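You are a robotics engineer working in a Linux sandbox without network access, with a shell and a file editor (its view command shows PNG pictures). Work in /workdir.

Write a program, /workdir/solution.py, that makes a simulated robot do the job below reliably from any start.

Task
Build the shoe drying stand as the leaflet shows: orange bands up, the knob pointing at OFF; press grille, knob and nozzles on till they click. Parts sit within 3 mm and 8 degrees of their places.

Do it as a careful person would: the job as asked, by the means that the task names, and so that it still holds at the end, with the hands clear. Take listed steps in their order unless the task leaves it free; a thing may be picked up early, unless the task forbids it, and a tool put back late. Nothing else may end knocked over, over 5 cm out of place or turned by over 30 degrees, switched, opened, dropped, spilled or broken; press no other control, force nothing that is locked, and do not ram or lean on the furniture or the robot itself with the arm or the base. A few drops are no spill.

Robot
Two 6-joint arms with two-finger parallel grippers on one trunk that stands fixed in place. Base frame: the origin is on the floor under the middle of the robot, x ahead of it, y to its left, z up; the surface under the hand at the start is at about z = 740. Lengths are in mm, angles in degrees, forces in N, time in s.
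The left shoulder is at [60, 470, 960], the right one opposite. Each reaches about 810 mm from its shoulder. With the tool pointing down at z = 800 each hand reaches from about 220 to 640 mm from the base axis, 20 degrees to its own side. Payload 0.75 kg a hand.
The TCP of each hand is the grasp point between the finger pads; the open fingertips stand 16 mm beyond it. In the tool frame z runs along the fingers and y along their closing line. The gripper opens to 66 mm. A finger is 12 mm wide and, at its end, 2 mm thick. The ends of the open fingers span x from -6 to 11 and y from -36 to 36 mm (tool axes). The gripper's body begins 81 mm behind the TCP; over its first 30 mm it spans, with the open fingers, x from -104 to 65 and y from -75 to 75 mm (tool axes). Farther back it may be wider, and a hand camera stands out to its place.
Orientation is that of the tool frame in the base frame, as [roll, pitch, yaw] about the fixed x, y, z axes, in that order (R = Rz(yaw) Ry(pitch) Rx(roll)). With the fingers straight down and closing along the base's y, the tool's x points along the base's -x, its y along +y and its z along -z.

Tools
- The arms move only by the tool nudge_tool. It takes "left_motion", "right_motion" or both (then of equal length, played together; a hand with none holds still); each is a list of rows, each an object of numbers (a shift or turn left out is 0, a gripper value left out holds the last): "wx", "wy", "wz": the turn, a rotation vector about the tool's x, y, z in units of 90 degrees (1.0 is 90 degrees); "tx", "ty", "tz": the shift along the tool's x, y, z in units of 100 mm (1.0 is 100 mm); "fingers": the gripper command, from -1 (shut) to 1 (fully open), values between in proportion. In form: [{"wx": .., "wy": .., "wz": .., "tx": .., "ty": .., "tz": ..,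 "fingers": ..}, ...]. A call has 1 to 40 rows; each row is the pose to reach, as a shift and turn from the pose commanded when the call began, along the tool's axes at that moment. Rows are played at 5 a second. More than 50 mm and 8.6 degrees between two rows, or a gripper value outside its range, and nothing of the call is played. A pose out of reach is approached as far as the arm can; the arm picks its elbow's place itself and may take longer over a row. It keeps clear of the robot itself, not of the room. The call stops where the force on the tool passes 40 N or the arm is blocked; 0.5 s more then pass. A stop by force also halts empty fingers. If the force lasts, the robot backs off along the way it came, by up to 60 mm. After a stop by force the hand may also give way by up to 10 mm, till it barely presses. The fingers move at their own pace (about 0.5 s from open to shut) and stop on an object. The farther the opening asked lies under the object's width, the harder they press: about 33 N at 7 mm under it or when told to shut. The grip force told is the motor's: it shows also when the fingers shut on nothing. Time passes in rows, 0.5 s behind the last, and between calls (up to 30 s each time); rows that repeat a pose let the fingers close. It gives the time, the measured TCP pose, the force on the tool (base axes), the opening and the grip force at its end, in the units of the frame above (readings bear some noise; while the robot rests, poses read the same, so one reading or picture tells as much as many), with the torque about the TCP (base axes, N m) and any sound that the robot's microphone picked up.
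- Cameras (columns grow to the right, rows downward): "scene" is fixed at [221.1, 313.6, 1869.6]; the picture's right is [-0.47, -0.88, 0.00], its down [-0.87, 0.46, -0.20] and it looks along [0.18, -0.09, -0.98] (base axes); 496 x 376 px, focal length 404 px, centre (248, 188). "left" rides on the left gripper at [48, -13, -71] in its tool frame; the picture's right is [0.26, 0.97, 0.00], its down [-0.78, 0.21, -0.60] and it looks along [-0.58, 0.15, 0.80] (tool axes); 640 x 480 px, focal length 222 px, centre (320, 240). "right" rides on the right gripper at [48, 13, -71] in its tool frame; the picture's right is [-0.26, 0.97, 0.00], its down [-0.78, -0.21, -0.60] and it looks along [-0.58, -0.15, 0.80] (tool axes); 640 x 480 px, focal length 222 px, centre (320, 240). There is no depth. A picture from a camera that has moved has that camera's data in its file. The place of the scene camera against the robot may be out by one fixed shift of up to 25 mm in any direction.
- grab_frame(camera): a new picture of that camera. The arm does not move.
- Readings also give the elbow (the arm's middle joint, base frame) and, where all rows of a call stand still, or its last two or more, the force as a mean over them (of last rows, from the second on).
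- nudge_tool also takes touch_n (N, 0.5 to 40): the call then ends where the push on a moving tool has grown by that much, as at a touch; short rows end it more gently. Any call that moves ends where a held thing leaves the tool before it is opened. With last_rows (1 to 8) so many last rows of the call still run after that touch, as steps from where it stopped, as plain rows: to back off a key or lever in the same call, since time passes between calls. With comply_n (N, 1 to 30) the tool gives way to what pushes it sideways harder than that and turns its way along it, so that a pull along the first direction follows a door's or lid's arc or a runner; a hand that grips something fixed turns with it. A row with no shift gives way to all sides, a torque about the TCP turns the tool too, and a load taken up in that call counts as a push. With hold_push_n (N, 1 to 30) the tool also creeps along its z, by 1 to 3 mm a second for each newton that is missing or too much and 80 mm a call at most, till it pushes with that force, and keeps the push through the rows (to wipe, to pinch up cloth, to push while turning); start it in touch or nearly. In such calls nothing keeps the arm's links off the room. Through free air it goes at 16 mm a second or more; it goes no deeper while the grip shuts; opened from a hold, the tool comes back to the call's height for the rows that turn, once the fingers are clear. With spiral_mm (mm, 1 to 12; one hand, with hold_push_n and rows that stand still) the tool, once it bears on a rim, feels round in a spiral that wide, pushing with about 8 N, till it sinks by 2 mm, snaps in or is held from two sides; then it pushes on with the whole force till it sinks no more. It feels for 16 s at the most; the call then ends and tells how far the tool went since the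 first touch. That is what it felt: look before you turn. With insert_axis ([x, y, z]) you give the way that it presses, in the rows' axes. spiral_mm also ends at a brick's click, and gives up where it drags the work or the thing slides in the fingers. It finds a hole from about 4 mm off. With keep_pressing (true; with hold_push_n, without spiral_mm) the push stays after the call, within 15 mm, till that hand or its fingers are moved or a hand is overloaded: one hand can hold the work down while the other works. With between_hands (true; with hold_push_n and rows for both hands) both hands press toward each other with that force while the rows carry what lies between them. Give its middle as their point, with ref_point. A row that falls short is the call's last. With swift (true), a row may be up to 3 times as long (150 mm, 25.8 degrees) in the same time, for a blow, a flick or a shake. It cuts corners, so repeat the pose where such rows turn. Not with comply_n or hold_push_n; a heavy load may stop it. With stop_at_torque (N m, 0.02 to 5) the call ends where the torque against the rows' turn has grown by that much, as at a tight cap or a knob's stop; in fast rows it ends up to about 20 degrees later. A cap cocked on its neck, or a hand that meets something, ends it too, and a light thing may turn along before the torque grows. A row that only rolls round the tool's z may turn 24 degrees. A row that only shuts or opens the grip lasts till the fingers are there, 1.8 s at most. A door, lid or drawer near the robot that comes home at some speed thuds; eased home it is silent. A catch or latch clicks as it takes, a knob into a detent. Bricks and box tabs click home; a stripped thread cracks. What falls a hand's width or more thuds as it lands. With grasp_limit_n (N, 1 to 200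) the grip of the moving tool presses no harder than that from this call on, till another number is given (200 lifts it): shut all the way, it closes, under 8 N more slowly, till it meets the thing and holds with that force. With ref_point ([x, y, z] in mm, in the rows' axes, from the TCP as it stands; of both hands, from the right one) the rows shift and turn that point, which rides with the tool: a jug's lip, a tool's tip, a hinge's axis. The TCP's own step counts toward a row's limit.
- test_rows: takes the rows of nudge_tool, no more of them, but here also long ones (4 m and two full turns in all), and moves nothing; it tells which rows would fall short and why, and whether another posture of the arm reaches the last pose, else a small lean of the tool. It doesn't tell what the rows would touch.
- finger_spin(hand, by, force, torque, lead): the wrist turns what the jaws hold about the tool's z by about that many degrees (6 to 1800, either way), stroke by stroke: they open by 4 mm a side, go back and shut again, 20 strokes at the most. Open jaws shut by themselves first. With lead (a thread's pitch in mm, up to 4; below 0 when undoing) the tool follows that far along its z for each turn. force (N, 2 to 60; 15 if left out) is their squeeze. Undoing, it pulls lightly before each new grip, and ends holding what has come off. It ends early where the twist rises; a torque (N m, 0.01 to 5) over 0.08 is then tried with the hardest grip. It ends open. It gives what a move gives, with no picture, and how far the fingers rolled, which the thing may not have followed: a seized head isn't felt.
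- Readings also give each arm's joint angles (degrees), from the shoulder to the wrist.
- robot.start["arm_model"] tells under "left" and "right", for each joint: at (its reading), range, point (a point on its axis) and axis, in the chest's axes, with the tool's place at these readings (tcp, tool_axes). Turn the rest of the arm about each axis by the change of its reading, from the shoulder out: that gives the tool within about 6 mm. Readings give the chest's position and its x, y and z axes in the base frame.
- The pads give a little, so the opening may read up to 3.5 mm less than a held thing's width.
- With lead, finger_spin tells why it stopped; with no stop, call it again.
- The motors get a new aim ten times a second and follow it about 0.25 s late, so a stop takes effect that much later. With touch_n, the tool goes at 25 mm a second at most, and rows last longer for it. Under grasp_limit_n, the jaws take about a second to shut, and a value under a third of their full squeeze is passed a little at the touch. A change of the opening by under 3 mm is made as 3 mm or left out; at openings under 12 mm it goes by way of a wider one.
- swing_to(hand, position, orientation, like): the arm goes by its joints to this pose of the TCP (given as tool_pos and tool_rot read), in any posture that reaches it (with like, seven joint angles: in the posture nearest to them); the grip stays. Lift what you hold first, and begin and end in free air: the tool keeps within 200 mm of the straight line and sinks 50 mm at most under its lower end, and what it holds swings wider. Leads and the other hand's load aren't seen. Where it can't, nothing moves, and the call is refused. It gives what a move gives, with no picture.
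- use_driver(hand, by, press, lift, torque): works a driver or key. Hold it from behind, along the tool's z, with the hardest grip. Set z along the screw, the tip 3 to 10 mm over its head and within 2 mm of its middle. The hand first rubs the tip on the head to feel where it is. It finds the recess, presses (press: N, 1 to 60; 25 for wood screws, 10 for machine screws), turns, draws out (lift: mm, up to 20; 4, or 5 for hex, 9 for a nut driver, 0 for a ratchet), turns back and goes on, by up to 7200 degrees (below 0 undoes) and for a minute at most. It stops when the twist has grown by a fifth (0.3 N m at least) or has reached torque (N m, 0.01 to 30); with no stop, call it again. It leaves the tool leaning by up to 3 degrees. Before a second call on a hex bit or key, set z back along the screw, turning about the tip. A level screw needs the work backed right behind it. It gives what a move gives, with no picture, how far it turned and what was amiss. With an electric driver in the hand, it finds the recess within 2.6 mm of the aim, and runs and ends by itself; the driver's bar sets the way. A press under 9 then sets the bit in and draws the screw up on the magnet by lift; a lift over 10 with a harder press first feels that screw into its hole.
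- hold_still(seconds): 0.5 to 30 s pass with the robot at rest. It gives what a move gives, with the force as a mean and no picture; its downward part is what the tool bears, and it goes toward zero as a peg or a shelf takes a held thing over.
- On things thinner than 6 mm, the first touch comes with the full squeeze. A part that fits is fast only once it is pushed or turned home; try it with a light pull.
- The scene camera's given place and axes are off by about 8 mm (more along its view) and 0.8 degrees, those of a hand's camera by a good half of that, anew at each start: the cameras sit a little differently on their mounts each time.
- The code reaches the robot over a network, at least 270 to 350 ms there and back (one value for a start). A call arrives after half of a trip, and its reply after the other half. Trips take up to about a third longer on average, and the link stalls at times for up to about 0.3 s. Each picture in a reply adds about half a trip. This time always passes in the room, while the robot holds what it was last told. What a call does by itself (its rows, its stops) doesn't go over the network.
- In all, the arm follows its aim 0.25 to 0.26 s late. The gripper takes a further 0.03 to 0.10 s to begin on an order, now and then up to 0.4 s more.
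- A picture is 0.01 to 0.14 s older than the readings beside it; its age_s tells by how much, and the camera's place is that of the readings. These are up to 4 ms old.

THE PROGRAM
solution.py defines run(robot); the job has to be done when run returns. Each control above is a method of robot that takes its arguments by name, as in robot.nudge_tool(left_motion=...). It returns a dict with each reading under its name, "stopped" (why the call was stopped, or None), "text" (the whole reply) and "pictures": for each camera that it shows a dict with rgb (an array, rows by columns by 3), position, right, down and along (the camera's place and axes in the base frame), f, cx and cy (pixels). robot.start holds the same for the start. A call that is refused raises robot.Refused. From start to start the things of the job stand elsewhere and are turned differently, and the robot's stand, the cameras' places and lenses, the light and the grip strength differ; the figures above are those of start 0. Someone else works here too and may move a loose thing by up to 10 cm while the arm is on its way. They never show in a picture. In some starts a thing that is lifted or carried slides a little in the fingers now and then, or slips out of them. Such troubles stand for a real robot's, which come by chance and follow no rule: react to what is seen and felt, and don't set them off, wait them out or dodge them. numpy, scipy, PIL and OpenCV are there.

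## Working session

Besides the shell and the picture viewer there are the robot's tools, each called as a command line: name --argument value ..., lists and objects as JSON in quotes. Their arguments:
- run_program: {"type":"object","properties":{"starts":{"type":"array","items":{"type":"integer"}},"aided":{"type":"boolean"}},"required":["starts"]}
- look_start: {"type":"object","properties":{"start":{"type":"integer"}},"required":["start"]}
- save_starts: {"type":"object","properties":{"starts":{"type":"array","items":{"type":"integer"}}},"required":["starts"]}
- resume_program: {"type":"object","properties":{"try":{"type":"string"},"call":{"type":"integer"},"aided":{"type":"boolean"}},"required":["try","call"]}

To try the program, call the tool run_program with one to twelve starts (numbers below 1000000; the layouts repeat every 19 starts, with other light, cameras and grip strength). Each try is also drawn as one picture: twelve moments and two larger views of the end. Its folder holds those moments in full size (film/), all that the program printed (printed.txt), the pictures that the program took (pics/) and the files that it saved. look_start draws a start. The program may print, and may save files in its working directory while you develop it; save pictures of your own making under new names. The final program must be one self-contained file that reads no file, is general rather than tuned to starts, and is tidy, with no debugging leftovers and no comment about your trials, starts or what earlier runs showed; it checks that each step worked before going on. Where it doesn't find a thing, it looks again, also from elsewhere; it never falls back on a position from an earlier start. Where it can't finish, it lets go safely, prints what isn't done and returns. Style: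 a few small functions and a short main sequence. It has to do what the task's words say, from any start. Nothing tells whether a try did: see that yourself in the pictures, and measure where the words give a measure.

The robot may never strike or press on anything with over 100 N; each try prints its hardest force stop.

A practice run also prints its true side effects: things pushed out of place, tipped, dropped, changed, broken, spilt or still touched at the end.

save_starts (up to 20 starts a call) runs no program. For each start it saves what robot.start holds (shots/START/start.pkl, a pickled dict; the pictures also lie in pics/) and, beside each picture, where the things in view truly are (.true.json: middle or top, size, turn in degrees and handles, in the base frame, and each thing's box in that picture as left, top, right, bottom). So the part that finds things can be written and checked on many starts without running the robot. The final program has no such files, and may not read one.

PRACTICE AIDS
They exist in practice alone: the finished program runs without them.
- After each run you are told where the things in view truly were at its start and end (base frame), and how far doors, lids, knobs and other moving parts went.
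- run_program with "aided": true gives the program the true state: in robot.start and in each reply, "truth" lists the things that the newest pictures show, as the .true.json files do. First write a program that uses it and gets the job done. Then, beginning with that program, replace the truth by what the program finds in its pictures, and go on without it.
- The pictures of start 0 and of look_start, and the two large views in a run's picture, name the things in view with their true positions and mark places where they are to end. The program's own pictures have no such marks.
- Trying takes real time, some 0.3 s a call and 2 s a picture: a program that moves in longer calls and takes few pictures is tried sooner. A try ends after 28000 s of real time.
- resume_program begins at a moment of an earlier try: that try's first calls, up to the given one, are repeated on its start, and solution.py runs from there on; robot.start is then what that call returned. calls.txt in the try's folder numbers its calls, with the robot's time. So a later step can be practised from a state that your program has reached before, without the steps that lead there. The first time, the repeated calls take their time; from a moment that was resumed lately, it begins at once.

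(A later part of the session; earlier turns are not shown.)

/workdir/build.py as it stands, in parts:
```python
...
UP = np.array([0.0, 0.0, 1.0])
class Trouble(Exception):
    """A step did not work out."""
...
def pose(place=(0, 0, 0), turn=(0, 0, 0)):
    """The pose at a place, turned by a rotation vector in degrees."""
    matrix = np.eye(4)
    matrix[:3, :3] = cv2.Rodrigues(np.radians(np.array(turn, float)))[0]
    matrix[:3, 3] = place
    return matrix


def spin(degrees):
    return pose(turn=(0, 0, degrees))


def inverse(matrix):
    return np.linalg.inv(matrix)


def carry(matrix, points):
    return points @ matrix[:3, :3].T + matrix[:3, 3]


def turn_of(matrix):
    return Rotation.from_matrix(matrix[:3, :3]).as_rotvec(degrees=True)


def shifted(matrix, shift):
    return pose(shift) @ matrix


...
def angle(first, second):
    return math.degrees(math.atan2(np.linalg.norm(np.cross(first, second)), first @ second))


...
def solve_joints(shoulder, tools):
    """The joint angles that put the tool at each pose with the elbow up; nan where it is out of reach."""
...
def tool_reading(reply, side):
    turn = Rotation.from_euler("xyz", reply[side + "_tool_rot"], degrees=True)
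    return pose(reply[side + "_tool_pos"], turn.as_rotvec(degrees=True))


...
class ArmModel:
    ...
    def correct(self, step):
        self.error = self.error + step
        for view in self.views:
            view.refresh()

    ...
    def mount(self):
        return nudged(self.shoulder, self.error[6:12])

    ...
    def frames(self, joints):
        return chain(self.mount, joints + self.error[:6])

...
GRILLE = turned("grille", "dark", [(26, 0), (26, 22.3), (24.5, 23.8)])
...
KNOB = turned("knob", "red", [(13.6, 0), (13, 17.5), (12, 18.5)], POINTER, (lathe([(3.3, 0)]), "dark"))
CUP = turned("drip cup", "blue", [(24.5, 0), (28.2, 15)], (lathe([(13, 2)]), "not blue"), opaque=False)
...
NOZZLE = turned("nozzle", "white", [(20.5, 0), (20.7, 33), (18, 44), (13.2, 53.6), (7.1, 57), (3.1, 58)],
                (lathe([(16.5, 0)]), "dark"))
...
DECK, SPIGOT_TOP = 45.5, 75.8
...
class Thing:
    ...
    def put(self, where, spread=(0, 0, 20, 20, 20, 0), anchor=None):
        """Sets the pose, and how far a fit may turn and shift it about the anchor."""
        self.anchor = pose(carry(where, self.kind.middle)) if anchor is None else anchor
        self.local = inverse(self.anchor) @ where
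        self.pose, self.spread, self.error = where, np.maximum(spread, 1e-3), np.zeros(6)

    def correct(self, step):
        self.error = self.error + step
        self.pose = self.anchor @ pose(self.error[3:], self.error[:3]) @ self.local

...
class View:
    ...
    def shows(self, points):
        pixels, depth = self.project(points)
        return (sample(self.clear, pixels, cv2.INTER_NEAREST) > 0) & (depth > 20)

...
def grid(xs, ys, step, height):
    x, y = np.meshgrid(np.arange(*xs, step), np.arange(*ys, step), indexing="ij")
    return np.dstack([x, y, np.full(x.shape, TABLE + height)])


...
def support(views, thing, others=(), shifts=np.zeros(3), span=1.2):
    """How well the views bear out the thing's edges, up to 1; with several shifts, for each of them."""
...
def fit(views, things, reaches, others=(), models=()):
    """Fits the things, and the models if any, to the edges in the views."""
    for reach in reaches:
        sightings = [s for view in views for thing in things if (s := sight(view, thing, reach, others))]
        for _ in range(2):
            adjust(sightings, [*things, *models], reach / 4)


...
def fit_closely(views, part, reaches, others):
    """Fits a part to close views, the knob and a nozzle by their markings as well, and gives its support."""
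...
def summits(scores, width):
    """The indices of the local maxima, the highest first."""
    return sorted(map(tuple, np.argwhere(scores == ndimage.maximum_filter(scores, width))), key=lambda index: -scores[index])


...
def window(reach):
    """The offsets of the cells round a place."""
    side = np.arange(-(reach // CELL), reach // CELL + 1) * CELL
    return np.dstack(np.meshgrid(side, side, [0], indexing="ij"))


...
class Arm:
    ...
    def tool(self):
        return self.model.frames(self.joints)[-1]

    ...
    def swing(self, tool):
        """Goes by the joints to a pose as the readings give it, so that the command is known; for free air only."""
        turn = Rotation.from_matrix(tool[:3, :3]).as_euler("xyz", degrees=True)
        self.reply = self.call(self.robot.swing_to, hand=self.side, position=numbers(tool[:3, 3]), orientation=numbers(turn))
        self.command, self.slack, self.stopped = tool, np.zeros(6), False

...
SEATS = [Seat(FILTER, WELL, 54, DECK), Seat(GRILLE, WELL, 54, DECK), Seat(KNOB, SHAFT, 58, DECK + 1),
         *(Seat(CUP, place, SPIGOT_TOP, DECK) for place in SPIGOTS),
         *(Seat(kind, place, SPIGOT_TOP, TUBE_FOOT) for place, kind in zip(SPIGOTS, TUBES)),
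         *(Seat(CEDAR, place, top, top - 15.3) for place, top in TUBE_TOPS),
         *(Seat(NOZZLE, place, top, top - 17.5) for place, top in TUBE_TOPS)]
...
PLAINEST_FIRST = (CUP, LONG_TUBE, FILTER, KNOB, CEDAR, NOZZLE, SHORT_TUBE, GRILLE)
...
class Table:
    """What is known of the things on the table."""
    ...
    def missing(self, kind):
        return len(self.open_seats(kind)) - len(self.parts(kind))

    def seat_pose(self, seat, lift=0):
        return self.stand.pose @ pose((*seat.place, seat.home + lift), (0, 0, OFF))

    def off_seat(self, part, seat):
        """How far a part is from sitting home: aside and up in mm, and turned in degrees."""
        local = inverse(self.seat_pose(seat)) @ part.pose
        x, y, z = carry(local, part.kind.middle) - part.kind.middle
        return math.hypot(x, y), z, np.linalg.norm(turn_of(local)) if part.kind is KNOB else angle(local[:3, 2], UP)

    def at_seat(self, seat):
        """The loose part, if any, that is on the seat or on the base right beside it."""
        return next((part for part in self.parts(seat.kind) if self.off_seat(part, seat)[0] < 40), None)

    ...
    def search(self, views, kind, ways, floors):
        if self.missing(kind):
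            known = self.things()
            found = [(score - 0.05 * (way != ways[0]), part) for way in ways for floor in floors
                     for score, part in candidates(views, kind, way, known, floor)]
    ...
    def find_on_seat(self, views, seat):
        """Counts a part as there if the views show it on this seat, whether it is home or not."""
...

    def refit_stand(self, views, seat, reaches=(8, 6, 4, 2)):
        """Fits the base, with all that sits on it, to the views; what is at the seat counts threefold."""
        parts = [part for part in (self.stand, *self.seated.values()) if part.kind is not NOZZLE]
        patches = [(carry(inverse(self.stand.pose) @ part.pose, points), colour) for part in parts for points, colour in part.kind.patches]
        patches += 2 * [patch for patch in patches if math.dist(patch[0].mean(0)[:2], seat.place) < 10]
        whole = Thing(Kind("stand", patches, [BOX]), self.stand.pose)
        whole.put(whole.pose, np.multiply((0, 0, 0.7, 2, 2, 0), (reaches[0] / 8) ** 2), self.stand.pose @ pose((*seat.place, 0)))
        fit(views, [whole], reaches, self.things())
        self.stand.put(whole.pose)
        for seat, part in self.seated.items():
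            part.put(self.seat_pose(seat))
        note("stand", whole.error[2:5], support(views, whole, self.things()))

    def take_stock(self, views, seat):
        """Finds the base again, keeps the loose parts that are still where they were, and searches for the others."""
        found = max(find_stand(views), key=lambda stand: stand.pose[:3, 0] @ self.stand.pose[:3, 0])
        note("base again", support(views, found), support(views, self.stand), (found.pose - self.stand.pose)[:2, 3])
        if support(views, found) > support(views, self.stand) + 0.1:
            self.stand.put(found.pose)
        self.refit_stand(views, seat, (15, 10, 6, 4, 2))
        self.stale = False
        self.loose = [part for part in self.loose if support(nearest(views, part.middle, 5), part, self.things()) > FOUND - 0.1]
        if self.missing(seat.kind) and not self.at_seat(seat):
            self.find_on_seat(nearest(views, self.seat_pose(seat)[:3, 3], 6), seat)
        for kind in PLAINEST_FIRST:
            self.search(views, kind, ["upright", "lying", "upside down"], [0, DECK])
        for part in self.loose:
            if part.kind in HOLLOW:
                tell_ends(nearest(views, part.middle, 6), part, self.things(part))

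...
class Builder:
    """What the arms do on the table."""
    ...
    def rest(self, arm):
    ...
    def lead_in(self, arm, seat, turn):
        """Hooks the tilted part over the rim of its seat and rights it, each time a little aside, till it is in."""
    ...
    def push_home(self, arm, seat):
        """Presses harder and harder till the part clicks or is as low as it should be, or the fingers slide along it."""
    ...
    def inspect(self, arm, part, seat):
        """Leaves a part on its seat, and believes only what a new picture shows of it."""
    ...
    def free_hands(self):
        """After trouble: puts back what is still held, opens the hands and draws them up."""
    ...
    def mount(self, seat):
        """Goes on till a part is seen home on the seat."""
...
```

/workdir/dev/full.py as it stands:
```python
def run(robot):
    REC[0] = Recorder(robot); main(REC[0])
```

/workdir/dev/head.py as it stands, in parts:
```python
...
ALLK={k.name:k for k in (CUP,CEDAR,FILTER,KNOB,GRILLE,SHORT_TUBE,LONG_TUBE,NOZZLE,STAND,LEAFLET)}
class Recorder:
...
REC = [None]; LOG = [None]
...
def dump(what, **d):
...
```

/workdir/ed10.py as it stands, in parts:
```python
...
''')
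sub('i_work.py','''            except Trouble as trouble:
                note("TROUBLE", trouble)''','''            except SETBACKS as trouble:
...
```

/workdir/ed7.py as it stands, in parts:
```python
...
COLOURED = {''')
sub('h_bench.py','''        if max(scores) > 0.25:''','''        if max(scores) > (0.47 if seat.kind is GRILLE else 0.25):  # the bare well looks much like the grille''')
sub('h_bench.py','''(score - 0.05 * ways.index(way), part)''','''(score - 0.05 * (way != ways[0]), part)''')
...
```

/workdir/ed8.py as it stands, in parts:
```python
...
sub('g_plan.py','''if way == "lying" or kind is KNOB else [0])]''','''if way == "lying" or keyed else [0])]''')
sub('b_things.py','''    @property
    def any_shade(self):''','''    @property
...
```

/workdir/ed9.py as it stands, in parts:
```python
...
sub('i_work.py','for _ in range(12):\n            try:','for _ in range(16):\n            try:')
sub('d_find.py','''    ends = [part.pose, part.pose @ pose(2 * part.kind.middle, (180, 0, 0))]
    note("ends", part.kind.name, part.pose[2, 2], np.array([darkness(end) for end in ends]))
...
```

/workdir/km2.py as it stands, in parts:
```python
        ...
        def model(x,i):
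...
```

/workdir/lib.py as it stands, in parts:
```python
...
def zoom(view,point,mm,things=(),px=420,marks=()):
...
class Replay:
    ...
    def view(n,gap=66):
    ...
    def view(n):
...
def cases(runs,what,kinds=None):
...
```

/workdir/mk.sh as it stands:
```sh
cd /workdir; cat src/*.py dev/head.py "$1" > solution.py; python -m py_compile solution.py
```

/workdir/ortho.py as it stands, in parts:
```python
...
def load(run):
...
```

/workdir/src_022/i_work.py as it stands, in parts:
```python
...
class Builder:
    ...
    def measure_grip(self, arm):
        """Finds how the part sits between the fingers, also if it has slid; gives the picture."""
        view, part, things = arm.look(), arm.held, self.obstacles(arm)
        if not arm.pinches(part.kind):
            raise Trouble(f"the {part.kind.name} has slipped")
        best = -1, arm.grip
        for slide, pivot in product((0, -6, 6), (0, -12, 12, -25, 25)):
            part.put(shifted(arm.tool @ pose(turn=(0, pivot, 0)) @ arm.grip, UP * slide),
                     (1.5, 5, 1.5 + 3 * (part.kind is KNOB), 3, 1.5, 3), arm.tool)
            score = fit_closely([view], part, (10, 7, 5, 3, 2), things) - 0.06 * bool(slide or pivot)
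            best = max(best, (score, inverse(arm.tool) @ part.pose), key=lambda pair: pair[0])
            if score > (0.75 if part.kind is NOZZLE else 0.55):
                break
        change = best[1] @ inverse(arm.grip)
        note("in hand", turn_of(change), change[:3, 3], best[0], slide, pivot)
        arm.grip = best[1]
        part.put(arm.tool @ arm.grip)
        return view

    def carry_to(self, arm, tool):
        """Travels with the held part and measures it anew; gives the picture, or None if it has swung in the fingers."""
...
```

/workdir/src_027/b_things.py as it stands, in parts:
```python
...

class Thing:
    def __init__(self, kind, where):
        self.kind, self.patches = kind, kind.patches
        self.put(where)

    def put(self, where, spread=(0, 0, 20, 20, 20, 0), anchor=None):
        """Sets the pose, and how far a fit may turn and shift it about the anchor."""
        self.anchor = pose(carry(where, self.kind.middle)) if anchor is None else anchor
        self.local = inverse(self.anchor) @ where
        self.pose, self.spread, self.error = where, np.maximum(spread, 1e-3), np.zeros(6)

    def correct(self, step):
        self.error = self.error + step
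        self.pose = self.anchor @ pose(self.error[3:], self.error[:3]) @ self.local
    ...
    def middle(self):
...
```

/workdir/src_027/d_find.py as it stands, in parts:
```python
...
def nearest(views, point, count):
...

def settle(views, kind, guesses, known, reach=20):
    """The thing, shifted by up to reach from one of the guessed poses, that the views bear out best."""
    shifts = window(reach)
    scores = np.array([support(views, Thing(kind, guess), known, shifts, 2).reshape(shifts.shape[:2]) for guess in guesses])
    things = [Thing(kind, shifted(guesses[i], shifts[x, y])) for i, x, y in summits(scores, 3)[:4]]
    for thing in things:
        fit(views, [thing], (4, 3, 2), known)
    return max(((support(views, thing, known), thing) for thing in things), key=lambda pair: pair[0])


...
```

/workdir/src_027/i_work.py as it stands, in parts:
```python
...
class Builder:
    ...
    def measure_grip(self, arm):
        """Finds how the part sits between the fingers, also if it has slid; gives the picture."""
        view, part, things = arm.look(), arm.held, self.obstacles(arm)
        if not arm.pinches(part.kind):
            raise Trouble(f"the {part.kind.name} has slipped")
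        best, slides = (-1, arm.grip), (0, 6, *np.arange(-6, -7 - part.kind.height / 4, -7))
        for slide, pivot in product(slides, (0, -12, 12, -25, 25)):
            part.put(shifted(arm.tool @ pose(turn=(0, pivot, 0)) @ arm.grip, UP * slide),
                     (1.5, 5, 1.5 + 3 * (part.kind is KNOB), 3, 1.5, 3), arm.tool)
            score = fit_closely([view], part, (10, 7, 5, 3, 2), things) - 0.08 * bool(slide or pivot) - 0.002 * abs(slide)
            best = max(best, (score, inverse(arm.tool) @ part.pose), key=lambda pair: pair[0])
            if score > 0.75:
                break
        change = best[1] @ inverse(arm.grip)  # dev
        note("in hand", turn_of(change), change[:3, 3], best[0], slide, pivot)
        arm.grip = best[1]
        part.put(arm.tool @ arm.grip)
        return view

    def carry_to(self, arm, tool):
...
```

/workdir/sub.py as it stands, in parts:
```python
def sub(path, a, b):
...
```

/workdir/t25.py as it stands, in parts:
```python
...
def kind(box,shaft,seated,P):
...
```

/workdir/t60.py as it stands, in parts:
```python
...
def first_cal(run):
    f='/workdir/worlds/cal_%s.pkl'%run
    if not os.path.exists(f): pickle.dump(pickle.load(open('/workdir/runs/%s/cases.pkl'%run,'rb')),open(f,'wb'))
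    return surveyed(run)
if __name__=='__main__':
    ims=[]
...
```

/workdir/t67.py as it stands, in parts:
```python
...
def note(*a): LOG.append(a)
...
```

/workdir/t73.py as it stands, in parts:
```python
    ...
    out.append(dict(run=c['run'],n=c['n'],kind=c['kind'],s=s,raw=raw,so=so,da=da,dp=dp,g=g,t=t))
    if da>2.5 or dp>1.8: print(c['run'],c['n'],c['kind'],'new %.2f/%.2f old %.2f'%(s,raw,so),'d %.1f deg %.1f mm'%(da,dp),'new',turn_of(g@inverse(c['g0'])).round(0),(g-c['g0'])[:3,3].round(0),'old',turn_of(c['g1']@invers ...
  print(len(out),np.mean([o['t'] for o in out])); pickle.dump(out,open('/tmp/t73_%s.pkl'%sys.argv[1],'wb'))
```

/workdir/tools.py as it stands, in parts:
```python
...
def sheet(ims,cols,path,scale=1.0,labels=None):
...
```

```bash
cd /workdir && cat > t74.py <<'E'
from t60 import *
def find_in_hand(view, part, tool, grip, things):
    pads = tool @ pose((0, 0, 8))
    centred = shifted(grip, (0, -carry(grip, part.kind.middle)[1], -8))
    pivots, slides = np.arange(-84, 85, 6), window(2 * (16 + part.kind.height / 5))[..., [0, 2, 1]] / 2
    shifts = slides @ tool[:3, :3].T
    guesses = [pads @ pose(turn=(0, pivot, 0)) @ centred for pivot in pivots]
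    doubts = 0.08 + 0.002 * (abs(pivots)[:, None, None] + np.linalg.norm(slides, axis=2))
    def options():
        yield 0, tool @ grip
        for slide, pivot in list(product((0, 6, -6), (0, -12, 12, -25, 25)))[1:]:
            yield 0.08 + 0.002 * abs(slide), shifted(tool @ pose(turn=(0, pivot, 0)) @ grip, UP * slide)
        scores = np.array([support([view], Thing(part.kind, guess), things, shifts, 2).reshape(shifts.shape[:2]) for guess in guesses])
        for i, x, y in summits(scores - doubts, 5)[:8]:
            yield doubts[i, x, y], shifted(guesses[i], shifts[x, y])
    best = -1, None, 0, 0
    for k, (doubt, guess) in enumerate(options()):
        if os.environ.get('NONARROW') and 0<k<15: continue
        part.put(guess, (1.5, 5, 1.5 + 3 * (part.kind is KNOB), 3, 1.5, 3), tool)
        score = fit_closely([view], part, (10, 7, 5, 3, 2), things)
        best = max(best, (score - doubt, part.pose, score, k), key=lambda pair: pair[0])
        if score > 0.75: break
    return best
if __name__=='__main__':
  out=[];ims=[];lab=[]
  for c in cases(sys.argv[1:],'hand'):
    part=Thing(c['K'],c['tool']@c['g0']); t=time.time()
    s,P,raw,k=find_in_hand(c['view'],part,c['tool'],c['g0'],c['T']); t=time.time()-t
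    g=inverse(c['tool'])@P
    old=Thing(c['K'],c['tool']@c['g1']); old.put(old.pose,(1e-3,)*6); so=fit_closely([c['view']],old,(2,),c['T'])
    da=angle(g[:3,2],c['g1'][:3,2]); dp=np.linalg.norm(g[:3,3]-c['g1'][:3,3])
    out.append(dict(run=c['run'],n=c['n'],kind=c['kind'],s=s,raw=raw,so=so,da=da,dp=dp,g=g,t=t))
    if da>2.5 or dp>1.8:
        print(c['run'],c['n'],c['kind'],k,'new %.2f/%.2f old %.2f'%(s,raw,so),'d %.1f deg %.1f mm'%(da,dp),'new',turn_of(g@inverse(c['g0'])).round(0),(g-c['g0'])[:3,3].round(0),'old',turn_of(c['g1']@inverse(c['g0'])).round(0),(c['g1']-c['g0'])[:3,3].round(0),flush=True)
        if c['K'] in (KNOB,GRILLE,CUP): part.put(P); ims+= [zoom(c['view'],part.middle,35,[x],px=240) for x in (part,old)]; lab+=['%d new'%c['n'],'old']
  print(len(out),np.mean([o['t'] for o in out])); pickle.dump(out,open('/tmp/t73_%s.pkl'%sys.argv[1],'wb'))
  if ims: sheet(ims,6,'/tmp/a_%s.png'%sys.argv[1],1,lab)
E
(NONARROW=1 timeout 570 python t74.py 027 022 > /tmp/o1.txt 2>&1 &) ; sleep 3; NONARROW=1 timeout 565 python t74.py 026 021 023 024 025 > /tmp/o2.txt 2>&1; sleep 2; cut -c1-200 /tmp/o1.txt | head -50; cut -c1-200 /tmp/o2.txt | head -50
```

```text
022_start32 284 long tube 15 new 0.67/0.81 old 0.28 d 0.4 deg 32.8 mm new [ 0. -2.  0.] [12. -0. 23.] old [ 0. -2. -0.] [-6. -1. -4.]
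022_start32 290 long tube 16 new 0.44/0.61 old 0.35 d 4.4 deg 32.0 mm new [ 0.  9. -0.] [23. -1. 24.] old [-0.  4.  0.] [ 6.  0. -3.]
022_start32 296 long tube 16 new 0.71/0.86 old 0.32 d 0.5 deg 28.6 mm new [-0.  4.  0.] [24.  0. 18.] old [-0.  3.  0.] [ 4.  0. -2.]
022_start32 302 long tube 15 new 0.64/0.77 old 0.37 d 4.9 deg 27.5 mm new [ 0.  6. -1.] [21. -1. 19.] old [ 0.  1. -0.] [ 1. -1. -0.]
022_start32 308 long tube 15 new 0.66/0.79 old 0.30 d 2.3 deg 25.6 mm new [ 0.  6. -0.] [21. -0. 17.] old [-0.  3. -0.] [ 2. -0. -1.]
022_start32 314 long tube 15 new 0.73/0.87 old 0.37 d 0.8 deg 27.5 mm new [-0. -2.  0.] [19.  1. 19.] old [-0. -3.  0.] [-1.  1. -0.]
022_start32 320 long tube 15 new 0.67/0.80 old 0.27 d 2.6 deg 25.5 mm new [ 0.  6. -1.] [20. -1. 17.] old [ 0.  3. -0.] [ 1. -0. -0.]
022_start32 326 long tube 15 new 0.73/0.87 old 0.30 d 3.1 deg 25.6 mm new [ 0. -1. -0.] [20. -1. 17.] old [0. 2. 0.] [ 3. -1. -3.]
022_start33 417 nozzle 0 new 0.63/0.63 old 0.76 d 3.8 deg 1.2 mm new [ 1. -7.  1.] [-0. -0. -5.] old [  0. -11.   2.] [-2. -0. -5.]
022_start36 249 long tube 15 new 0.76/0.86 old 0.66 d 10.4 deg 20.7 mm new [ 0. -0. -0.] [ 5. -0.  3.] old [ -0. -11.   0.] [-12.   1.  15.]
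022_start36 403 nozzle 18 new 0.37/0.59 old 0.23 d 24.7 deg 14.4 mm new [-0. 50. -1.] [-4. -0. -7.] old [-0. 25.  0.] [10. -1. -2.]
022_start36 405 nozzle 16 new 0.51/0.68 old 0.42 d 22.5 deg 11.2 mm new [-1. 25. -2.] [-13.   1.  -5.] old [0. 2. 1.] [-7.  2.  4.]
022_start36 411 nozzle 15 new 0.50/0.62 old 0.46 d 14.5 deg 7.6 mm new [ 0. 15. -1.] [-7. -0. -8.] old [-0.  0.  0.] [-3.  0. -2.]
022_start36 417 nozzle 0 new 0.48/0.48 old 0.66 d 16.1 deg 8.2 mm new [-1. -2.  1.] [1. 1. 1.] old [-1. 14. -2.] [-3. -0. -6.]
022_start36 473 nozzle 0 new 0.64/0.64 old 0.75 d 3.6 deg 1.3 mm new [ 1. -8.  1.] [-2.  0. -4.] old [  1. -11.   2.] [-3. -0. -4.]
027_start46 504 nozzle 0 new 0.58/0.58 old 0.72 d 3.6 deg 1.1 mm new [ 0. -7.  0.] [ 0. -0. -5.] old [ -1. -11.   2.] [-1. -0. -5.]
027_start47 483 nozzle 15 new 0.46/0.69 old 0.18 d 35.2 deg 26.5 mm new [-0. 61.  0.] [-12.   1.  -7.] old [-0. 26. -0.] [14. -3. -3.]
027_start47 485 nozzle 17 new 0.45/0.66 old 0.18 d 39.4 deg 26.9 mm new [-0. 35.  0.] [-27.   3.  -4.] old [ 0. -4. -0.] [-1. -1.  3.]
027_start49 139 grille 0 new 0.69/0.69 old 0.81 d 5.6 deg 3.1 mm new [-0. -0. -0.] [0. 0. 1.] old [-0. -6. -0.] [-2.  1.  2.]
027_start51 113 knob 0 new 0.61/0.61 old 0.70 d 3.2 deg 2.4 mm new [-4. 10. -4.] [ 1.  0. -1.] old [ 0. 13.  1.] [ 2.  0. -3.]
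023_start9 523 knob 0 new 0.39/0.39 old 0.46 d 9.2 deg 3.0 mm new [0. 3. 1.] [-1. -0.  1.] old [-1. 12. -4.] [ 1. -1. -2.]
023_start9 841 knob 0 new 0.34/0.34 old 0.42 d 21.9 deg 5.7 mm new [  2.  -4. -10.] [-1.  1.  1.] old [  3. -26. -10.] [-3.  1. -4.]
023_start9 947 knob 0 new 0.39/0.39 old 0.51 d 24.7 deg 9.1 mm new [ 1. -1.  4.] [-1.  1.  0.] old [-1. 23.  4.] [2. 1. 9.]
023_start9 1078 knob 0 new 0.46/0.46 old 0.55 d 11.7 deg 4.6 mm new [-0.  3. -1.] [ 0.  1. -1.] old [-0. -8. -0.] [ 0. -0. -6.]
023_start9 1182 knob 16 new 0.31/0.58 old 0.39 d 110.6 deg 16.0 mm new [ 2. 86. -4.] [-0. -0. -8.] old [  1. -24.   2.] [-1. -1.  8.]
025_start4 188 grille 17 new 0.61/0.73 old 0.63 d 2.5 deg 3.6 mm new [ 0. -8. -0.] [-2. -1. -6.] old [-0. -6.  0.] [-2. -1. -2.]
026_start38 396 nozzle 15 new 0.73/0.83 old 0.73 d 4.2 deg 0.7 mm new [  0. -13.   0.] [ 2. -0. -1.] old [ 1. -9. -1.] [ 2.  0. -1.]
026_start48 434 nozzle 0 new 0.56/0.56 old 0.65 d 7.8 deg 4.9 mm new [-2. -4. -1.] [-0.  1. -1.] old [  1. -11.  -0.] [-3.  0. -5.]
026_start48 468 nozzle 15 new 0.60/0.69 old 0.70 d 3.9 deg 3.4 mm new [-0.  6.  1.] [-3.  1. -3.] old [-0. 10.  1.] [-1.  1. -5.]
026_start50 610 nozzle 0 new 0.50/0.50 old 0.75 d 7.2 deg 3.0 mm new [-0. -5.  1.] [ 0.  0. -3.] old [  0. -12.   2.] [-2. -1. -5.]
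427 0.26789529653008703
```

```bash
cd /workdir && cp -r src src_027b && python - <<'E'
from sub import sub
sub('d_find.py','''def settle(views, kind, guesses, known, reach=20):
    """The thing, shifted by up to reach from one of the guessed poses, that the views bear out best."""
    shifts = window(reach)
    scores = np.array([support(views, Thing(kind, guess), known, shifts, 2).reshape(shifts.shape[:2]) for guess in guesses])
    things = [Thing(kind, shifted(guesses[i], shifts[x, y])) for i, x, y in summits(scores, 3)[:4]]
    for thing in things:
        fit(views, [thing], (4, 3, 2), known)
    return max(((support(views, thing, known), thing) for thing in things), key=lambda pair: pair[0])
''','''def scan(views, kind, guesses, shifts, known):
    """The support for a part at each of the guessed poses, with each shift of a window."""
    return np.array([support(views, Thing(kind, guess), known, shifts, 2).reshape(shifts.shape[:2]) for guess in guesses])


def settle(views, kind, guesses, known, spread=ON_THE_TABLE, tries=4):
    """The thing, a little aside from one of the guessed poses, that the views bear out best."""
    shifts = window(20)
    best = summits(scan(views, kind, guesses, shifts, known), 3)[:tries]
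    things = [Thing(kind, shifted(guesses[i], shifts[x, y]), spread) for i, x, y in best]
    for thing in things:
        fit(views, [thing], (4, 3, 2), known)
    return max(((support(views, thing, known), thing) for thing in things), key=lambda pair: pair[0])


def slips(view, kind, tool, grip, known):
    """Poses for a held part, each with its doubt: as it was, slid or swung a little, and what a wide scan shows."""
    for slide, pivot in product((0, 6, -6), (0, -12, 12, -25, 25)):
        yield 0.08 * bool(slide or pivot) + 0.002 * abs(slide), shifted(tool @ pose(turn=(0, pivot, 0)) @ grip, UP * slide)
    pivots, slides = np.arange(-84, 85, 6), window(32 + 0.4 * kind.height)[..., [0, 2, 1]] / 2
    guesses = [tool @ pose((0, 0, 8), (0, pivot, 0)) @ shifted(grip, (0, -carry(grip, kind.middle)[1], -8)) for pivot in pivots]
    shifts, doubts = slides @ tool[:3, :3].T, 0.08 + 0.002 * (abs(pivots)[:, None, None] + np.linalg.norm(slides, axis=2))
    for i, x, y in summits(scan([view], kind, guesses, shifts, known) - doubts, 5)[:8]:
        yield doubts[i, x, y], shifted(guesses[i], shifts[x, y])
''')
sub('b_things.py','''class Thing:
    def __init__(self, kind, where):
        self.kind, self.patches = kind, kind.patches
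        self.put(where)

    def put(self, where, spread=(0, 0, 20, 20, 20, 0), anchor=None):''','''ON_THE_TABLE = (0, 0, 20, 20, 20, 0)  # how far a fit may turn and shift a thing that rests there


class Thing:
    def __init__(self, kind, where, spread=ON_THE_TABLE):
        self.kind, self.patches = kind, kind.patches
        self.put(where, spread)

    def put(self, where, spread=ON_THE_TABLE, anchor=None):''')
sub('i_work.py','''        best, slides = (-1, arm.grip), (0, 6, *np.arange(-6, -7 - part.kind.height / 4, -7))
        for slide, pivot in product(slides, (0, -12, 12, -25, 25)):
            part.put(shifted(arm.tool @ pose(turn=(0, pivot, 0)) @ arm.grip, UP * slide),
                     (1.5, 5, 1.5 + 3 * (part.kind is KNOB), 3, 1.5, 3), arm.tool)
            score = fit_closely([view], part, (10, 7, 5, 3, 2), things) - 0.08 * bool(slide or pivot) - 0.002 * abs(slide)
            best = max(best, (score, inverse(arm.tool) @ part.pose), key=lambda pair: pair[0])
            if score > 0.75:
                break
        change = best[1] @ inverse(arm.grip)  # dev
        note("in hand", turn_of(change), change[:3, 3], best[0], slide, pivot)
        arm.grip = best[1]
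        part.put(arm.tool @ arm.grip)
        return view
''','''        best = -1, arm.grip
        for doubt, guess in slips(view, part.kind, arm.tool, arm.grip, things):
            part.put(guess, (1.5, 5, 1.5 + 3 * (part.kind is KNOB), 3, 1.5, 3), arm.tool)
            score = fit_closely([view], part, (10, 7, 5, 3, 2), things) - doubt
            best = max(best, (score, inverse(arm.tool) @ part.pose), key=lambda pair: pair[0])
            if score > 0.75:
                break
        change = best[1] @ inverse(arm.grip)  # dev
        note("in hand", turn_of(change), change[:3, 3], best[0])
        if best[0] < 0.22:
            raise Trouble(f"the {part.kind.name} cannot be made out in the hand")
        arm.grip = best[1]
        part.put(arm.tool @ arm.grip)
        return view
''')
E
grep -n "settle(" src/*.py | cut -c1-170
cat > t75.py <<'E'
from t60 import *
run='027_start47'; r=first_cal(run)
cs=[c for c in cases([run],'seat') if c['views']>1]
ims=[]
for c in cs[:6]:
    seat=SEATS[c['seat']]; T=c['T']; stand=T[0]; kind=seat.kind
    V=[r.view(n) for n in r.shots if n<=c['n']][-22:]
    top=stand.pose@pose((*seat.place,seat.mouth))
    V=nearest(V,top[:3,3],6)
    t=time.time()
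    guesses=[top@pose(kind.middle+UP*lift,carry(spin(way),np.array([tilt,0,0])))@pose(-kind.middle) for lift in (-6,2,10) for tilt in (14,28,45) for way in range(0,360,40)]
    s,p=settle(V,kind,guesses,T,(10,10,10,5,5,5),10)
    print(c['n'],kind.name,round(s,2),p.middle.round(),angle(p.pose[:3,2],UP),p.pose[:3,2],time.time()-t)
    if len(ims)<12: ims+=[zoom(v,p.middle,55,[p],px=240) for v in V]
sheet(ims,6,'/tmp/a.png')
E
rm -f /tmp/a.png; python t75.py
```

```text
src/d_find.py:129:def settle(views, kind, guesses, known, spread=ON_THE_TABLE, tries=4):
src/d_find.py:162:                yield settle(near, kind, [pose(place, (0, 0, yaw)) @ shifted(rest, middle * (-1, -1, 0)) for yaw in yaws], known)
src/i_work.py:102:            rival = settle([view], kind, [part.pose], self.table.things(part))[0] if score < FOUND else 0
src/i_work.py:158:        score, rested = settle([view], part.kind, [part.pose], self.table.things(part))
541 nozzle 0.67 [537.  99. 943.] 22.039362730030067 [-0.35  0.13  0.93] 1.2286269664764404
591 nozzle 0.61 [537. 100. 942.] 26.33098086626793 [-0.39  0.2   0.9 ] 1.1104872226715088
637 nozzle 0.7 [537.  99. 943.] 25.06249383535776 [-0.39  0.15  0.91] 1.0926244258880615
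687 nozzle 0.7 [537.  99. 943.] 22.115802775948495 [-0.34  0.15  0.93] 1.1609435081481934
737 nozzle 0.58 [537.  98. 943.] 25.567958550705715 [-0.38  0.21  0.9 ] 1.144749402999878
787 nozzle 0.68 [537.  99. 943.] 25.201518256454406 [-0.4   0.15  0.9 ] 1.1409995555877686
```

View /tmp/a.png

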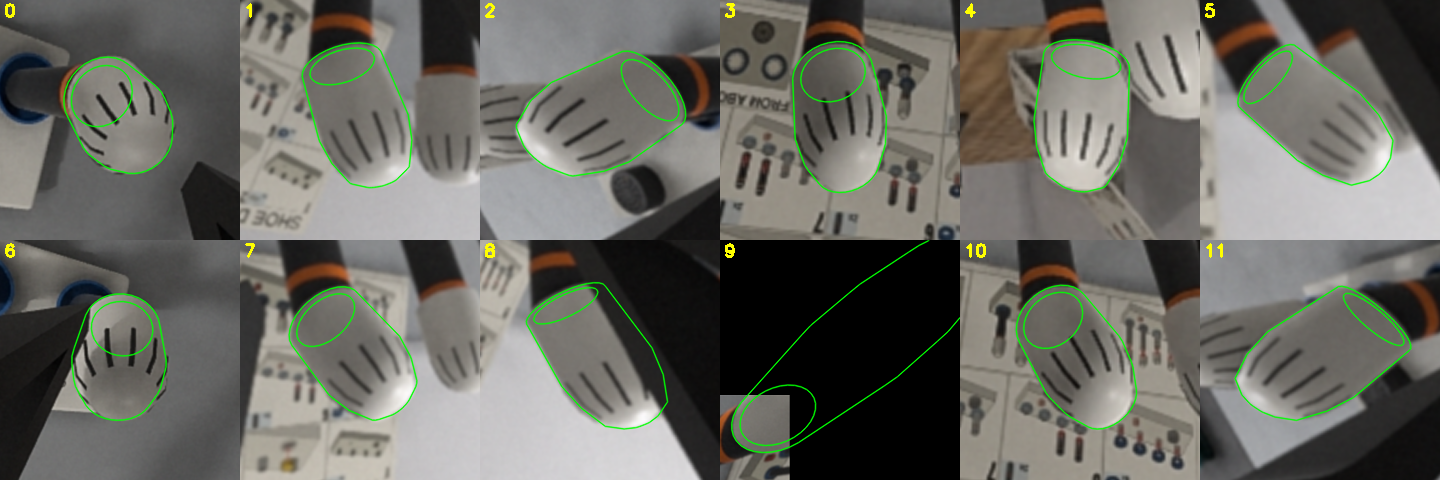

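```bash
cd /workdir && python - <<'E'
from sub import sub
sub('h_bench.py','''    def refit_stand(self''','''    def find_crooked(self, views, seat):
        """Counts a part as there if the views show it tilted on the rim of this seat."""
        kind, rim = seat.kind, self.seat_pose(seat, seat.mouth - seat.home)
        guesses = [rim @ pose(kind.middle + UP * lift, tilt * spin(way)[:3, 0]) @ pose(-kind.middle)
                   for lift in (-6, 2, 10) for tilt in (14, 28, 45) for way in range(0, 360, 40)]
        score, part = settle(views, kind, guesses, self.things(), (10, 10, 10, 5, 5, 5), 10)
        note("crooked", score, np.array(self.off_seat(part, seat)))
        if score > 0.5:
            self.loose.append(part)

    def refit_stand(self''')
sub('h_bench.py','''        if self.missing(seat.kind) and not self.at_seat(seat):
            self.find_on_seat(nearest(views, self.seat_pose(seat)[:3, 3], 6), seat)
        for kind in PLAINEST_FIRST:
            self.search(views, kind, ["upright", "lying", "upside down"], [0, DECK])
''','''        near = nearest(views, self.seat_pose(seat)[:3, 3], 6)
        if self.missing(seat.kind) and not self.at_seat(seat):
            self.find_on_seat(near, seat)
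        for kind in PLAINEST_FIRST:
            self.search(views, kind, ["upright", "lying", "upside down"], [0, DECK])
        if self.missing(seat.kind) and not self.at_seat(seat):
            self.find_crooked(near, seat)
''')
E
cat > t76.py <<'E'
from t60 import *
import build
build.note=lambda *a: print('   ',*a)
seen=set()
for c in cases(sys.argv[1:],'seat'):
    if c['views']<2 or (c['run'],c['seat']) in seen: continue
    seen.add((c['run'],c['seat'])); r=c['r']
    seat=SEATS[c['seat']]; T=c['T']
    t=Table.__new__(Table); t.stand,t.leaflet,t.loose,t.seated=T[0],T[1],T[2:],{}
    V=nearest([r.view(n) for n in [n for n in r.shots if n<=c['n']][-22:]],t.seat_pose(seat)[:3,3],6)
    print(c['run'],c['n'],seat.kind.name); t.find_crooked(V,seat)
E
timeout 500 python t76.py 023 024 025 026 027 | paste - - | cut -c1-150
```

```text
023_start0 106 filter	    crooked 0.0255348070079543 [ 4.  10.5 14. ]
023_start0 261 drip cup	    crooked 0.030449217719000738 [ 5.66 24.3  45.  ]
023_start0 457 cedar insert	    crooked 0.14916727355882234 [12.49 17.37 43.28]
023_start10 123 grille	    crooked 0.41990255406600885 [13.94  1.6  28.87]
023_start10 348 drip cup	    crooked 0.09222032530787311 [ 3.23 19.31 45.57]
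023_start10 536 long tube	    crooked 0.18202213083531546 [20.09 21.4  27.69]
023_start3 124 grille	    crooked 0.37692007644088177 [ 6.15  2.2  28.88]
023_start9 99 filter	    crooked 0.18476392232883743 [ 1.75 -1.35 30.87]
023_start9 207 knob	    crooked 0.07732350384747541 [ 8.65 23.87 55.76]
024_start14 197 grille	    crooked 0.4201216509826201 [ 9.63 -0.13 42.88]
024_start14 311 drip cup	    crooked 0.09138911740724431 [ 1.7  23.22 13.35]
024_start4 203 grille	    crooked 0.4050245258316455 [11.72  2.33 45.58]
025_start17 128 grille	    crooked 0.3757816222341437 [ 9.26  1.59 37.63]
025_start17 320 knob	    crooked 0.05708685685533265 [12.19  4.26 16.71]
025_start17 549 drip cup	    crooked 0.09054245977866941 [21.51 41.55 45.76]
025_start18 124 grille	    crooked 0.3624069134801881 [ 9.65  3.89 50.27]
025_start18 258 knob	    crooked 0.09261775330716605 [17.22 23.13 12.94]
025_start18 924 drip cup	    crooked 0.07632119154930114 [ 3.01 22.68 25.71]
025_start3 125 grille	    crooked 0.38017410094649706 [10.07  3.69 34.61]
025_start3 319 knob	    crooked 0.09728723925213481 [20.28 11.59 44.66]
025_start3 433 drip cup	    crooked 0.08380017518521306 [ 3.24 24.12 20.74]
025_start4 121 grille	    crooked 0.4675767080448875 [10.69 -0.04 33.66]
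025_start4 338 drip cup	    crooked 0.11099866299402146 [ 3.03 21.94 25.22]
026_start39 358 cedar insert	    crooked 0.14800316992260162 [ 9.37 26.89 25.11]
026_start48 173 drip cup	    crooked 0.05561815246822326 [ 2.81 20.82 31.97]
026_start50 195 filter	    crooked 0.06874578020594141 [ 0.   2.5 28. ]
027_start40 101 filter	    crooked 0.15496502473669235 [ 0.54  4.02 47.77]
027_start47 541 nozzle	    crooked 0.6552842003558842 [12.74 11.71 24.9 ]
027_start49 113 filter	    crooked 0.05120216689697683 [ 0.   2.5 45. ]
027_start54 314 cedar insert	    crooked 0.1554015032258857 [23.18 17.65 40.11]
```

```bash
cd /workdir && cat > dev/e11.py <<'E'
def run(robot):
    REC[0] = R = Recorder(robot)
    D = '/workdir/runs/027_start47/'
    now = robot.start; R.start = pickle.load(open(D + 'rec.pkl', 'rb'))
    f = open(D + 'cases.pkl', 'rb'); C = []
    while True:
        try: C.append(pickle.load(f))
        except Exception: break
    b = Builder(R)
    for a in b.arms: a.model.correct(C[0]['cal'][a.side]); a.reply = now
    c = [c for c in C if c['what'] == 'hand' and c['n'] == 483][0]
    T = [Thing(ALLK[n], P) for n, P in c['things']]
    t = b.table = Table.__new__(Table)
    t.stand, t.leaflet, t.loose, t.blanks, t.stale = T[0], T[1], [], [], False
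    t.seated = {s: Thing(s.kind, t.seat_pose(s)) for s in SEATS[:-1]}; t.stand_home = t.stand.middle
    x, y, _ = np.transpose([Thing(ALLK[n], P).middle for n, P in C[0]['things'] if n != 'leaflet'])
    t.spots = grid((310, x.max()), (y.min() + 20, y.max() - 20), 30, 0).reshape(-1, 3)
    b.rounds = 1
    for a in b.arms: a.swing(tool_reading(now, a.side))
    arm, seat = b.arms[0], SEATS[-1]
    if arm.gap < 45:
        f = open(D + 'rec.pkl', 'rb'); calls = [pickle.load(f) for _ in range(483)]
        tool = arm.model.frames(solve_joints(arm.model.shoulder, tool_reading(calls[481][2], 'left')))[-1]
        part = Thing(NOZZLE, tool @ c['g0']); t.loose.append(part)
        arm.held, arm.grip, b.origin = part, c['g0'], (part.pose, tool)
        try:
            b.lead_in(arm, seat, spin(turn_of(inverse(t.seat_pose(seat)) @ c['tool'] @ c['g0'])[2]))
            b.push_home(arm, seat); part.put(arm.tool @ arm.grip); b.inspect(arm, part, seat)
        except Trouble as e:
            note('TROUBLE', e); b.free_hands()
    b.mount(seat); print('done')
    for a in b.arms: b.rest(a)
E
bash mk.sh dev/e11.py
```

```text
(no output)
```

resume_program --try "027_start47" --call 482

```text
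start 47: the program ran to its end; ended at 1279 s after 37 calls; force stops 0; side effects: none; picture: runs/028_start47/film.png
truly, at the start (base frame, mm): drying stand base middle [513.0, 225.0, 778.0], turned -90.0 degrees; drip cup middle [500.0, 709.0, 747.0], turned -68.0 degrees; short air tube middle [369.0, 69.0, 782.0], turned -6.0 degrees; cedar insert middle [359.0, 549.0, 755.0], turned 108.0 degrees; drip cup middle [438.0, -112.0, 747.0], turned -145.0 degrees; short air tube middle [554.0, 462.0, 782.0], turned 93.0 degrees; cedar insert middle [286.0, 355.0, 755.0], turned 143.0 degrees; drip cup middle [391.0, 460.0, 747.0], turned -128.0 degrees; long air tube middle [440.0, -221.0, 805.0], turned -41.0 degrees; cedar insert middle [380.0, 271.0, 755.0], turned -74.0 degrees; drip cup middle [620.0, -81.0, 747.0], turned 6.0 degrees; long air tube middle [670.0, 592.0, 805.0], turned -74.0 degrees; cedar insert middle [605.0, -208.0, 755.0], turned -54.0 degrees; air filter middle [303.0, 267.0, 749.0], turned -93.0 degrees; air nozzle middle [424.0, 575.0, 761.0], turned -108.0 degrees; air nozzle middle [642.0, 247.0, 761.0], turned -71.0 degrees
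truly, at the end (base frame, mm): drying stand base middle [513.0, 225.0, 778.0], turned -90.0 degrees; drip cup middle [545.0, 357.0, 793.0], turned -158.0 degrees; short air tube middle [545.0, 269.0, 832.0], turned -66.0 degrees; drip cup middle [546.0, 93.0, 793.0], turned 165.0 degrees; short air tube middle [545.0, 357.0, 832.0], turned 164.0 degrees; drip cup middle [545.0, 270.0, 793.0], turned -147.0 degrees; long air tube middle [545.0, 93.0, 855.0], turned -174.0 degrees; drip cup middle [546.0, 181.0, 793.0], turned 91.0 degrees; long air tube middle [545.0, 181.0, 855.0], turned -154.0 degrees; air filter middle [474.0, 313.0, 795.0], turned -81.0 degrees; air nozzle middle [545.0, 357.0, 886.0], turned 93.0 degrees; air nozzle middle [545.0, 269.0, 885.0], turned -147.0 degrees; air nozzle middle [544.0, 181.0, 930.0], turned 91.0 degrees; air nozzle middle [545.0, 93.0, 930.0], turned -158.0 degrees; filter grille middle [473.0, 313.0, 798.0], turned -122.0 degrees; timer knob middle [473.0, 137.0, 796.0], turned -89.0 degrees
done
```

```bash
cd /workdir && cut -c1-200 runs/028_start47/log.txt | head -50
```

```text
2 t1194 best turn 0 0.83
2 t1194 tilt -180 0.23 5.77
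4 t1195 in hand [-0.42 61.06  0.18] [-11.87   0.14  20.85] 0.45
4 t1195 best turn -180 inf
4 t1195 TROUBLE the nozzle is held badly
5 t1201 best turn 0 1.62
7 t1207 in hand [-0.19  0.13  0.13] [ 0.75 -0.2  -0.17] 0.85
11 t1214 rests [-4.   -4.51 -0.  ] 0.53
15 t1221 ===== nozzle left True 1.14 27.00 63.00
17 t1227 refit [-1.9  -0.29  1.  ] 0.70
19 t1229 refit [ 0.14 -0.18 -0.82] 0.52
21 t1234 closed [-0.65 -0.32  0.41] 38.30
21 t1234 best turn 0 0.85
21 t1234 tilt -180 0.00 6.01
23 t1241 in hand [-0.7   9.68 -1.79] [-1.14 -0.48 -0.14] 0.54
23 t1241 best turn 0 1.35
23 t1241 tilt -180 0.69 5.55
25 t1246 in hand [-0.5  -0.09 -0.05] [-0.65  0.32 -0.41] 0.62
25 t1246 stand [-0.46  1.08 -1.66] 0.53
28 t1258 HOOK nozzle 0 [ 6.4 -0.7  5.7] [-5.3 -0.1  0.4] [ 0.9 -0.3 -4.9] IN
29 t1260 down 11.16
31 t1264    >> heard: snap
31 t1264 pressed 16 True -0.74
33 t1268 after -1.35
36 t1271 on seat [ 0.69  0.46  0.19  0.07 -0.02 -0.09] [ 2.06 -0.02  0.89]
```

resume_program --try "027_start47" --call 495

```text
start 47: the program ran to its end; ended at 1435 s after 71 calls; force stops 0; side effects: none; picture: runs/029_start47/film.png
truly, at the start (base frame, mm): drying stand base middle [513.0, 225.0, 778.0], turned -90.0 degrees; drip cup middle [500.0, 709.0, 747.0], turned -68.0 degrees; short air tube middle [369.0, 69.0, 782.0], turned -6.0 degrees; cedar insert middle [359.0, 549.0, 755.0], turned 108.0 degrees; drip cup middle [438.0, -112.0, 747.0], turned -145.0 degrees; short air tube middle [554.0, 462.0, 782.0], turned 93.0 degrees; cedar insert middle [286.0, 355.0, 755.0], turned 143.0 degrees; drip cup middle [391.0, 460.0, 747.0], turned -128.0 degrees; long air tube middle [440.0, -221.0, 805.0], turned -41.0 degrees; cedar insert middle [380.0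, 271.0, 755.0], turned -74.0 degrees; drip cup middle [620.0, -81.0, 747.0], turned 6.0 degrees; long air tube middle [670.0, 592.0, 805.0], turned -74.0 degrees; cedar insert middle [605.0, -208.0, 755.0], turned -54.0 degrees; air filter middle [303.0, 267.0, 749.0], turned -93.0 degrees; air nozzle middle [424.0, 575.0, 761.0], turned -108.0 degrees; air nozzle middle [642.0, 247.0, 761.0], turned -71.0 degrees
truly, at the end (base frame, mm): drying stand base middle [513.0, 225.0, 778.0], turned -90.0 degrees; drip cup middle [545.0, 357.0, 793.0], turned -158.0 degrees; short air tube middle [545.0, 269.0, 832.0], turned -66.0 degrees; drip cup middle [546.0, 93.0, 793.0], turned 165.0 degrees; short air tube middle [545.0, 357.0, 832.0], turned 164.0 degrees; drip cup middle [545.0, 270.0, 793.0], turned -147.0 degrees; long air tube middle [545.0, 93.0, 855.0], turned -177.0 degrees; drip cup middle [546.0, 181.0, 793.0], turned 91.0 degrees; long air tube middle [545.0, 181.0, 855.0], turned -154.0 degrees; air filter middle [474.0, 313.0, 795.0], turned -81.0 degrees; air nozzle middle [545.0, 357.0, 886.0], turned 93.0 degrees; air nozzle middle [545.0, 269.0, 885.0], turned -147.0 degrees; air nozzle middle [544.0, 181.0, 930.0], turned 91.0 degrees; air nozzle middle [546.0, 92.0, 931.0], turned 151.0 degrees; filter grille middle [473.0, 313.0, 798.0], turned -122.0 degrees; timer knob middle [473.0, 137.0, 796.0], turned -89.0 degrees
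done
```

```bash
cd /workdir && cut -c1-200 runs/029_start47/log.txt | head -40; bash mk.sh dev/full.py; cp -r src src_030
```

```text
47 t1348 base again -0.01 0.35 [-314.4   574.08]
47 t1348 stand [ 0.13  0.42 -0.05] 0.59
47 t1348 on seat [ 0.21  0.18  0.14  0.11  0.04 -0.03] [0.76 1.14 1.46]
47 t1348 search nozzle [0.33 0.3  0.29 0.28 0.27 0.27 0.25] 1
47 t1348 crooked 0.68 [12.24 12.11 25.96]
47 t1348 ===== nozzle left True 1.22 55.84 30.00
50 t1386 refit [-5.95  0.8  -0.47] 0.71
52 t1389 refit [ 2.44 -1.   -0.4 ] 0.71
55 t1394 closed [ 0.98 -0.42  1.07] 38.10
55 t1394 best turn 0 0.25
55 t1394 tilt 0 1.99 4.29
57 t1398 in hand [ 0.93  1.88 -0.91] [-0.38  0.65  0.7 ] 0.71
57 t1398 stand [ 0.3  -0.13 -0.01] 0.56
60 t1410 HOOK nozzle 0 [6.4 0.5 5.2] [-6.5  0.7 -1.1] [-0.8 -0.7 -4.7] IN
61 t1412 down 11.89
63 t1415 pressed 16 False 5.47
64 t1418    >> heard: snap
65 t1419 pressed 22 True -0.22
67 t1423 after 0.59
70 t1427 on seat [0.72 0.7  0.29 0.14 0.14 0.04] [ 1.71 -0.57  3.48]
```

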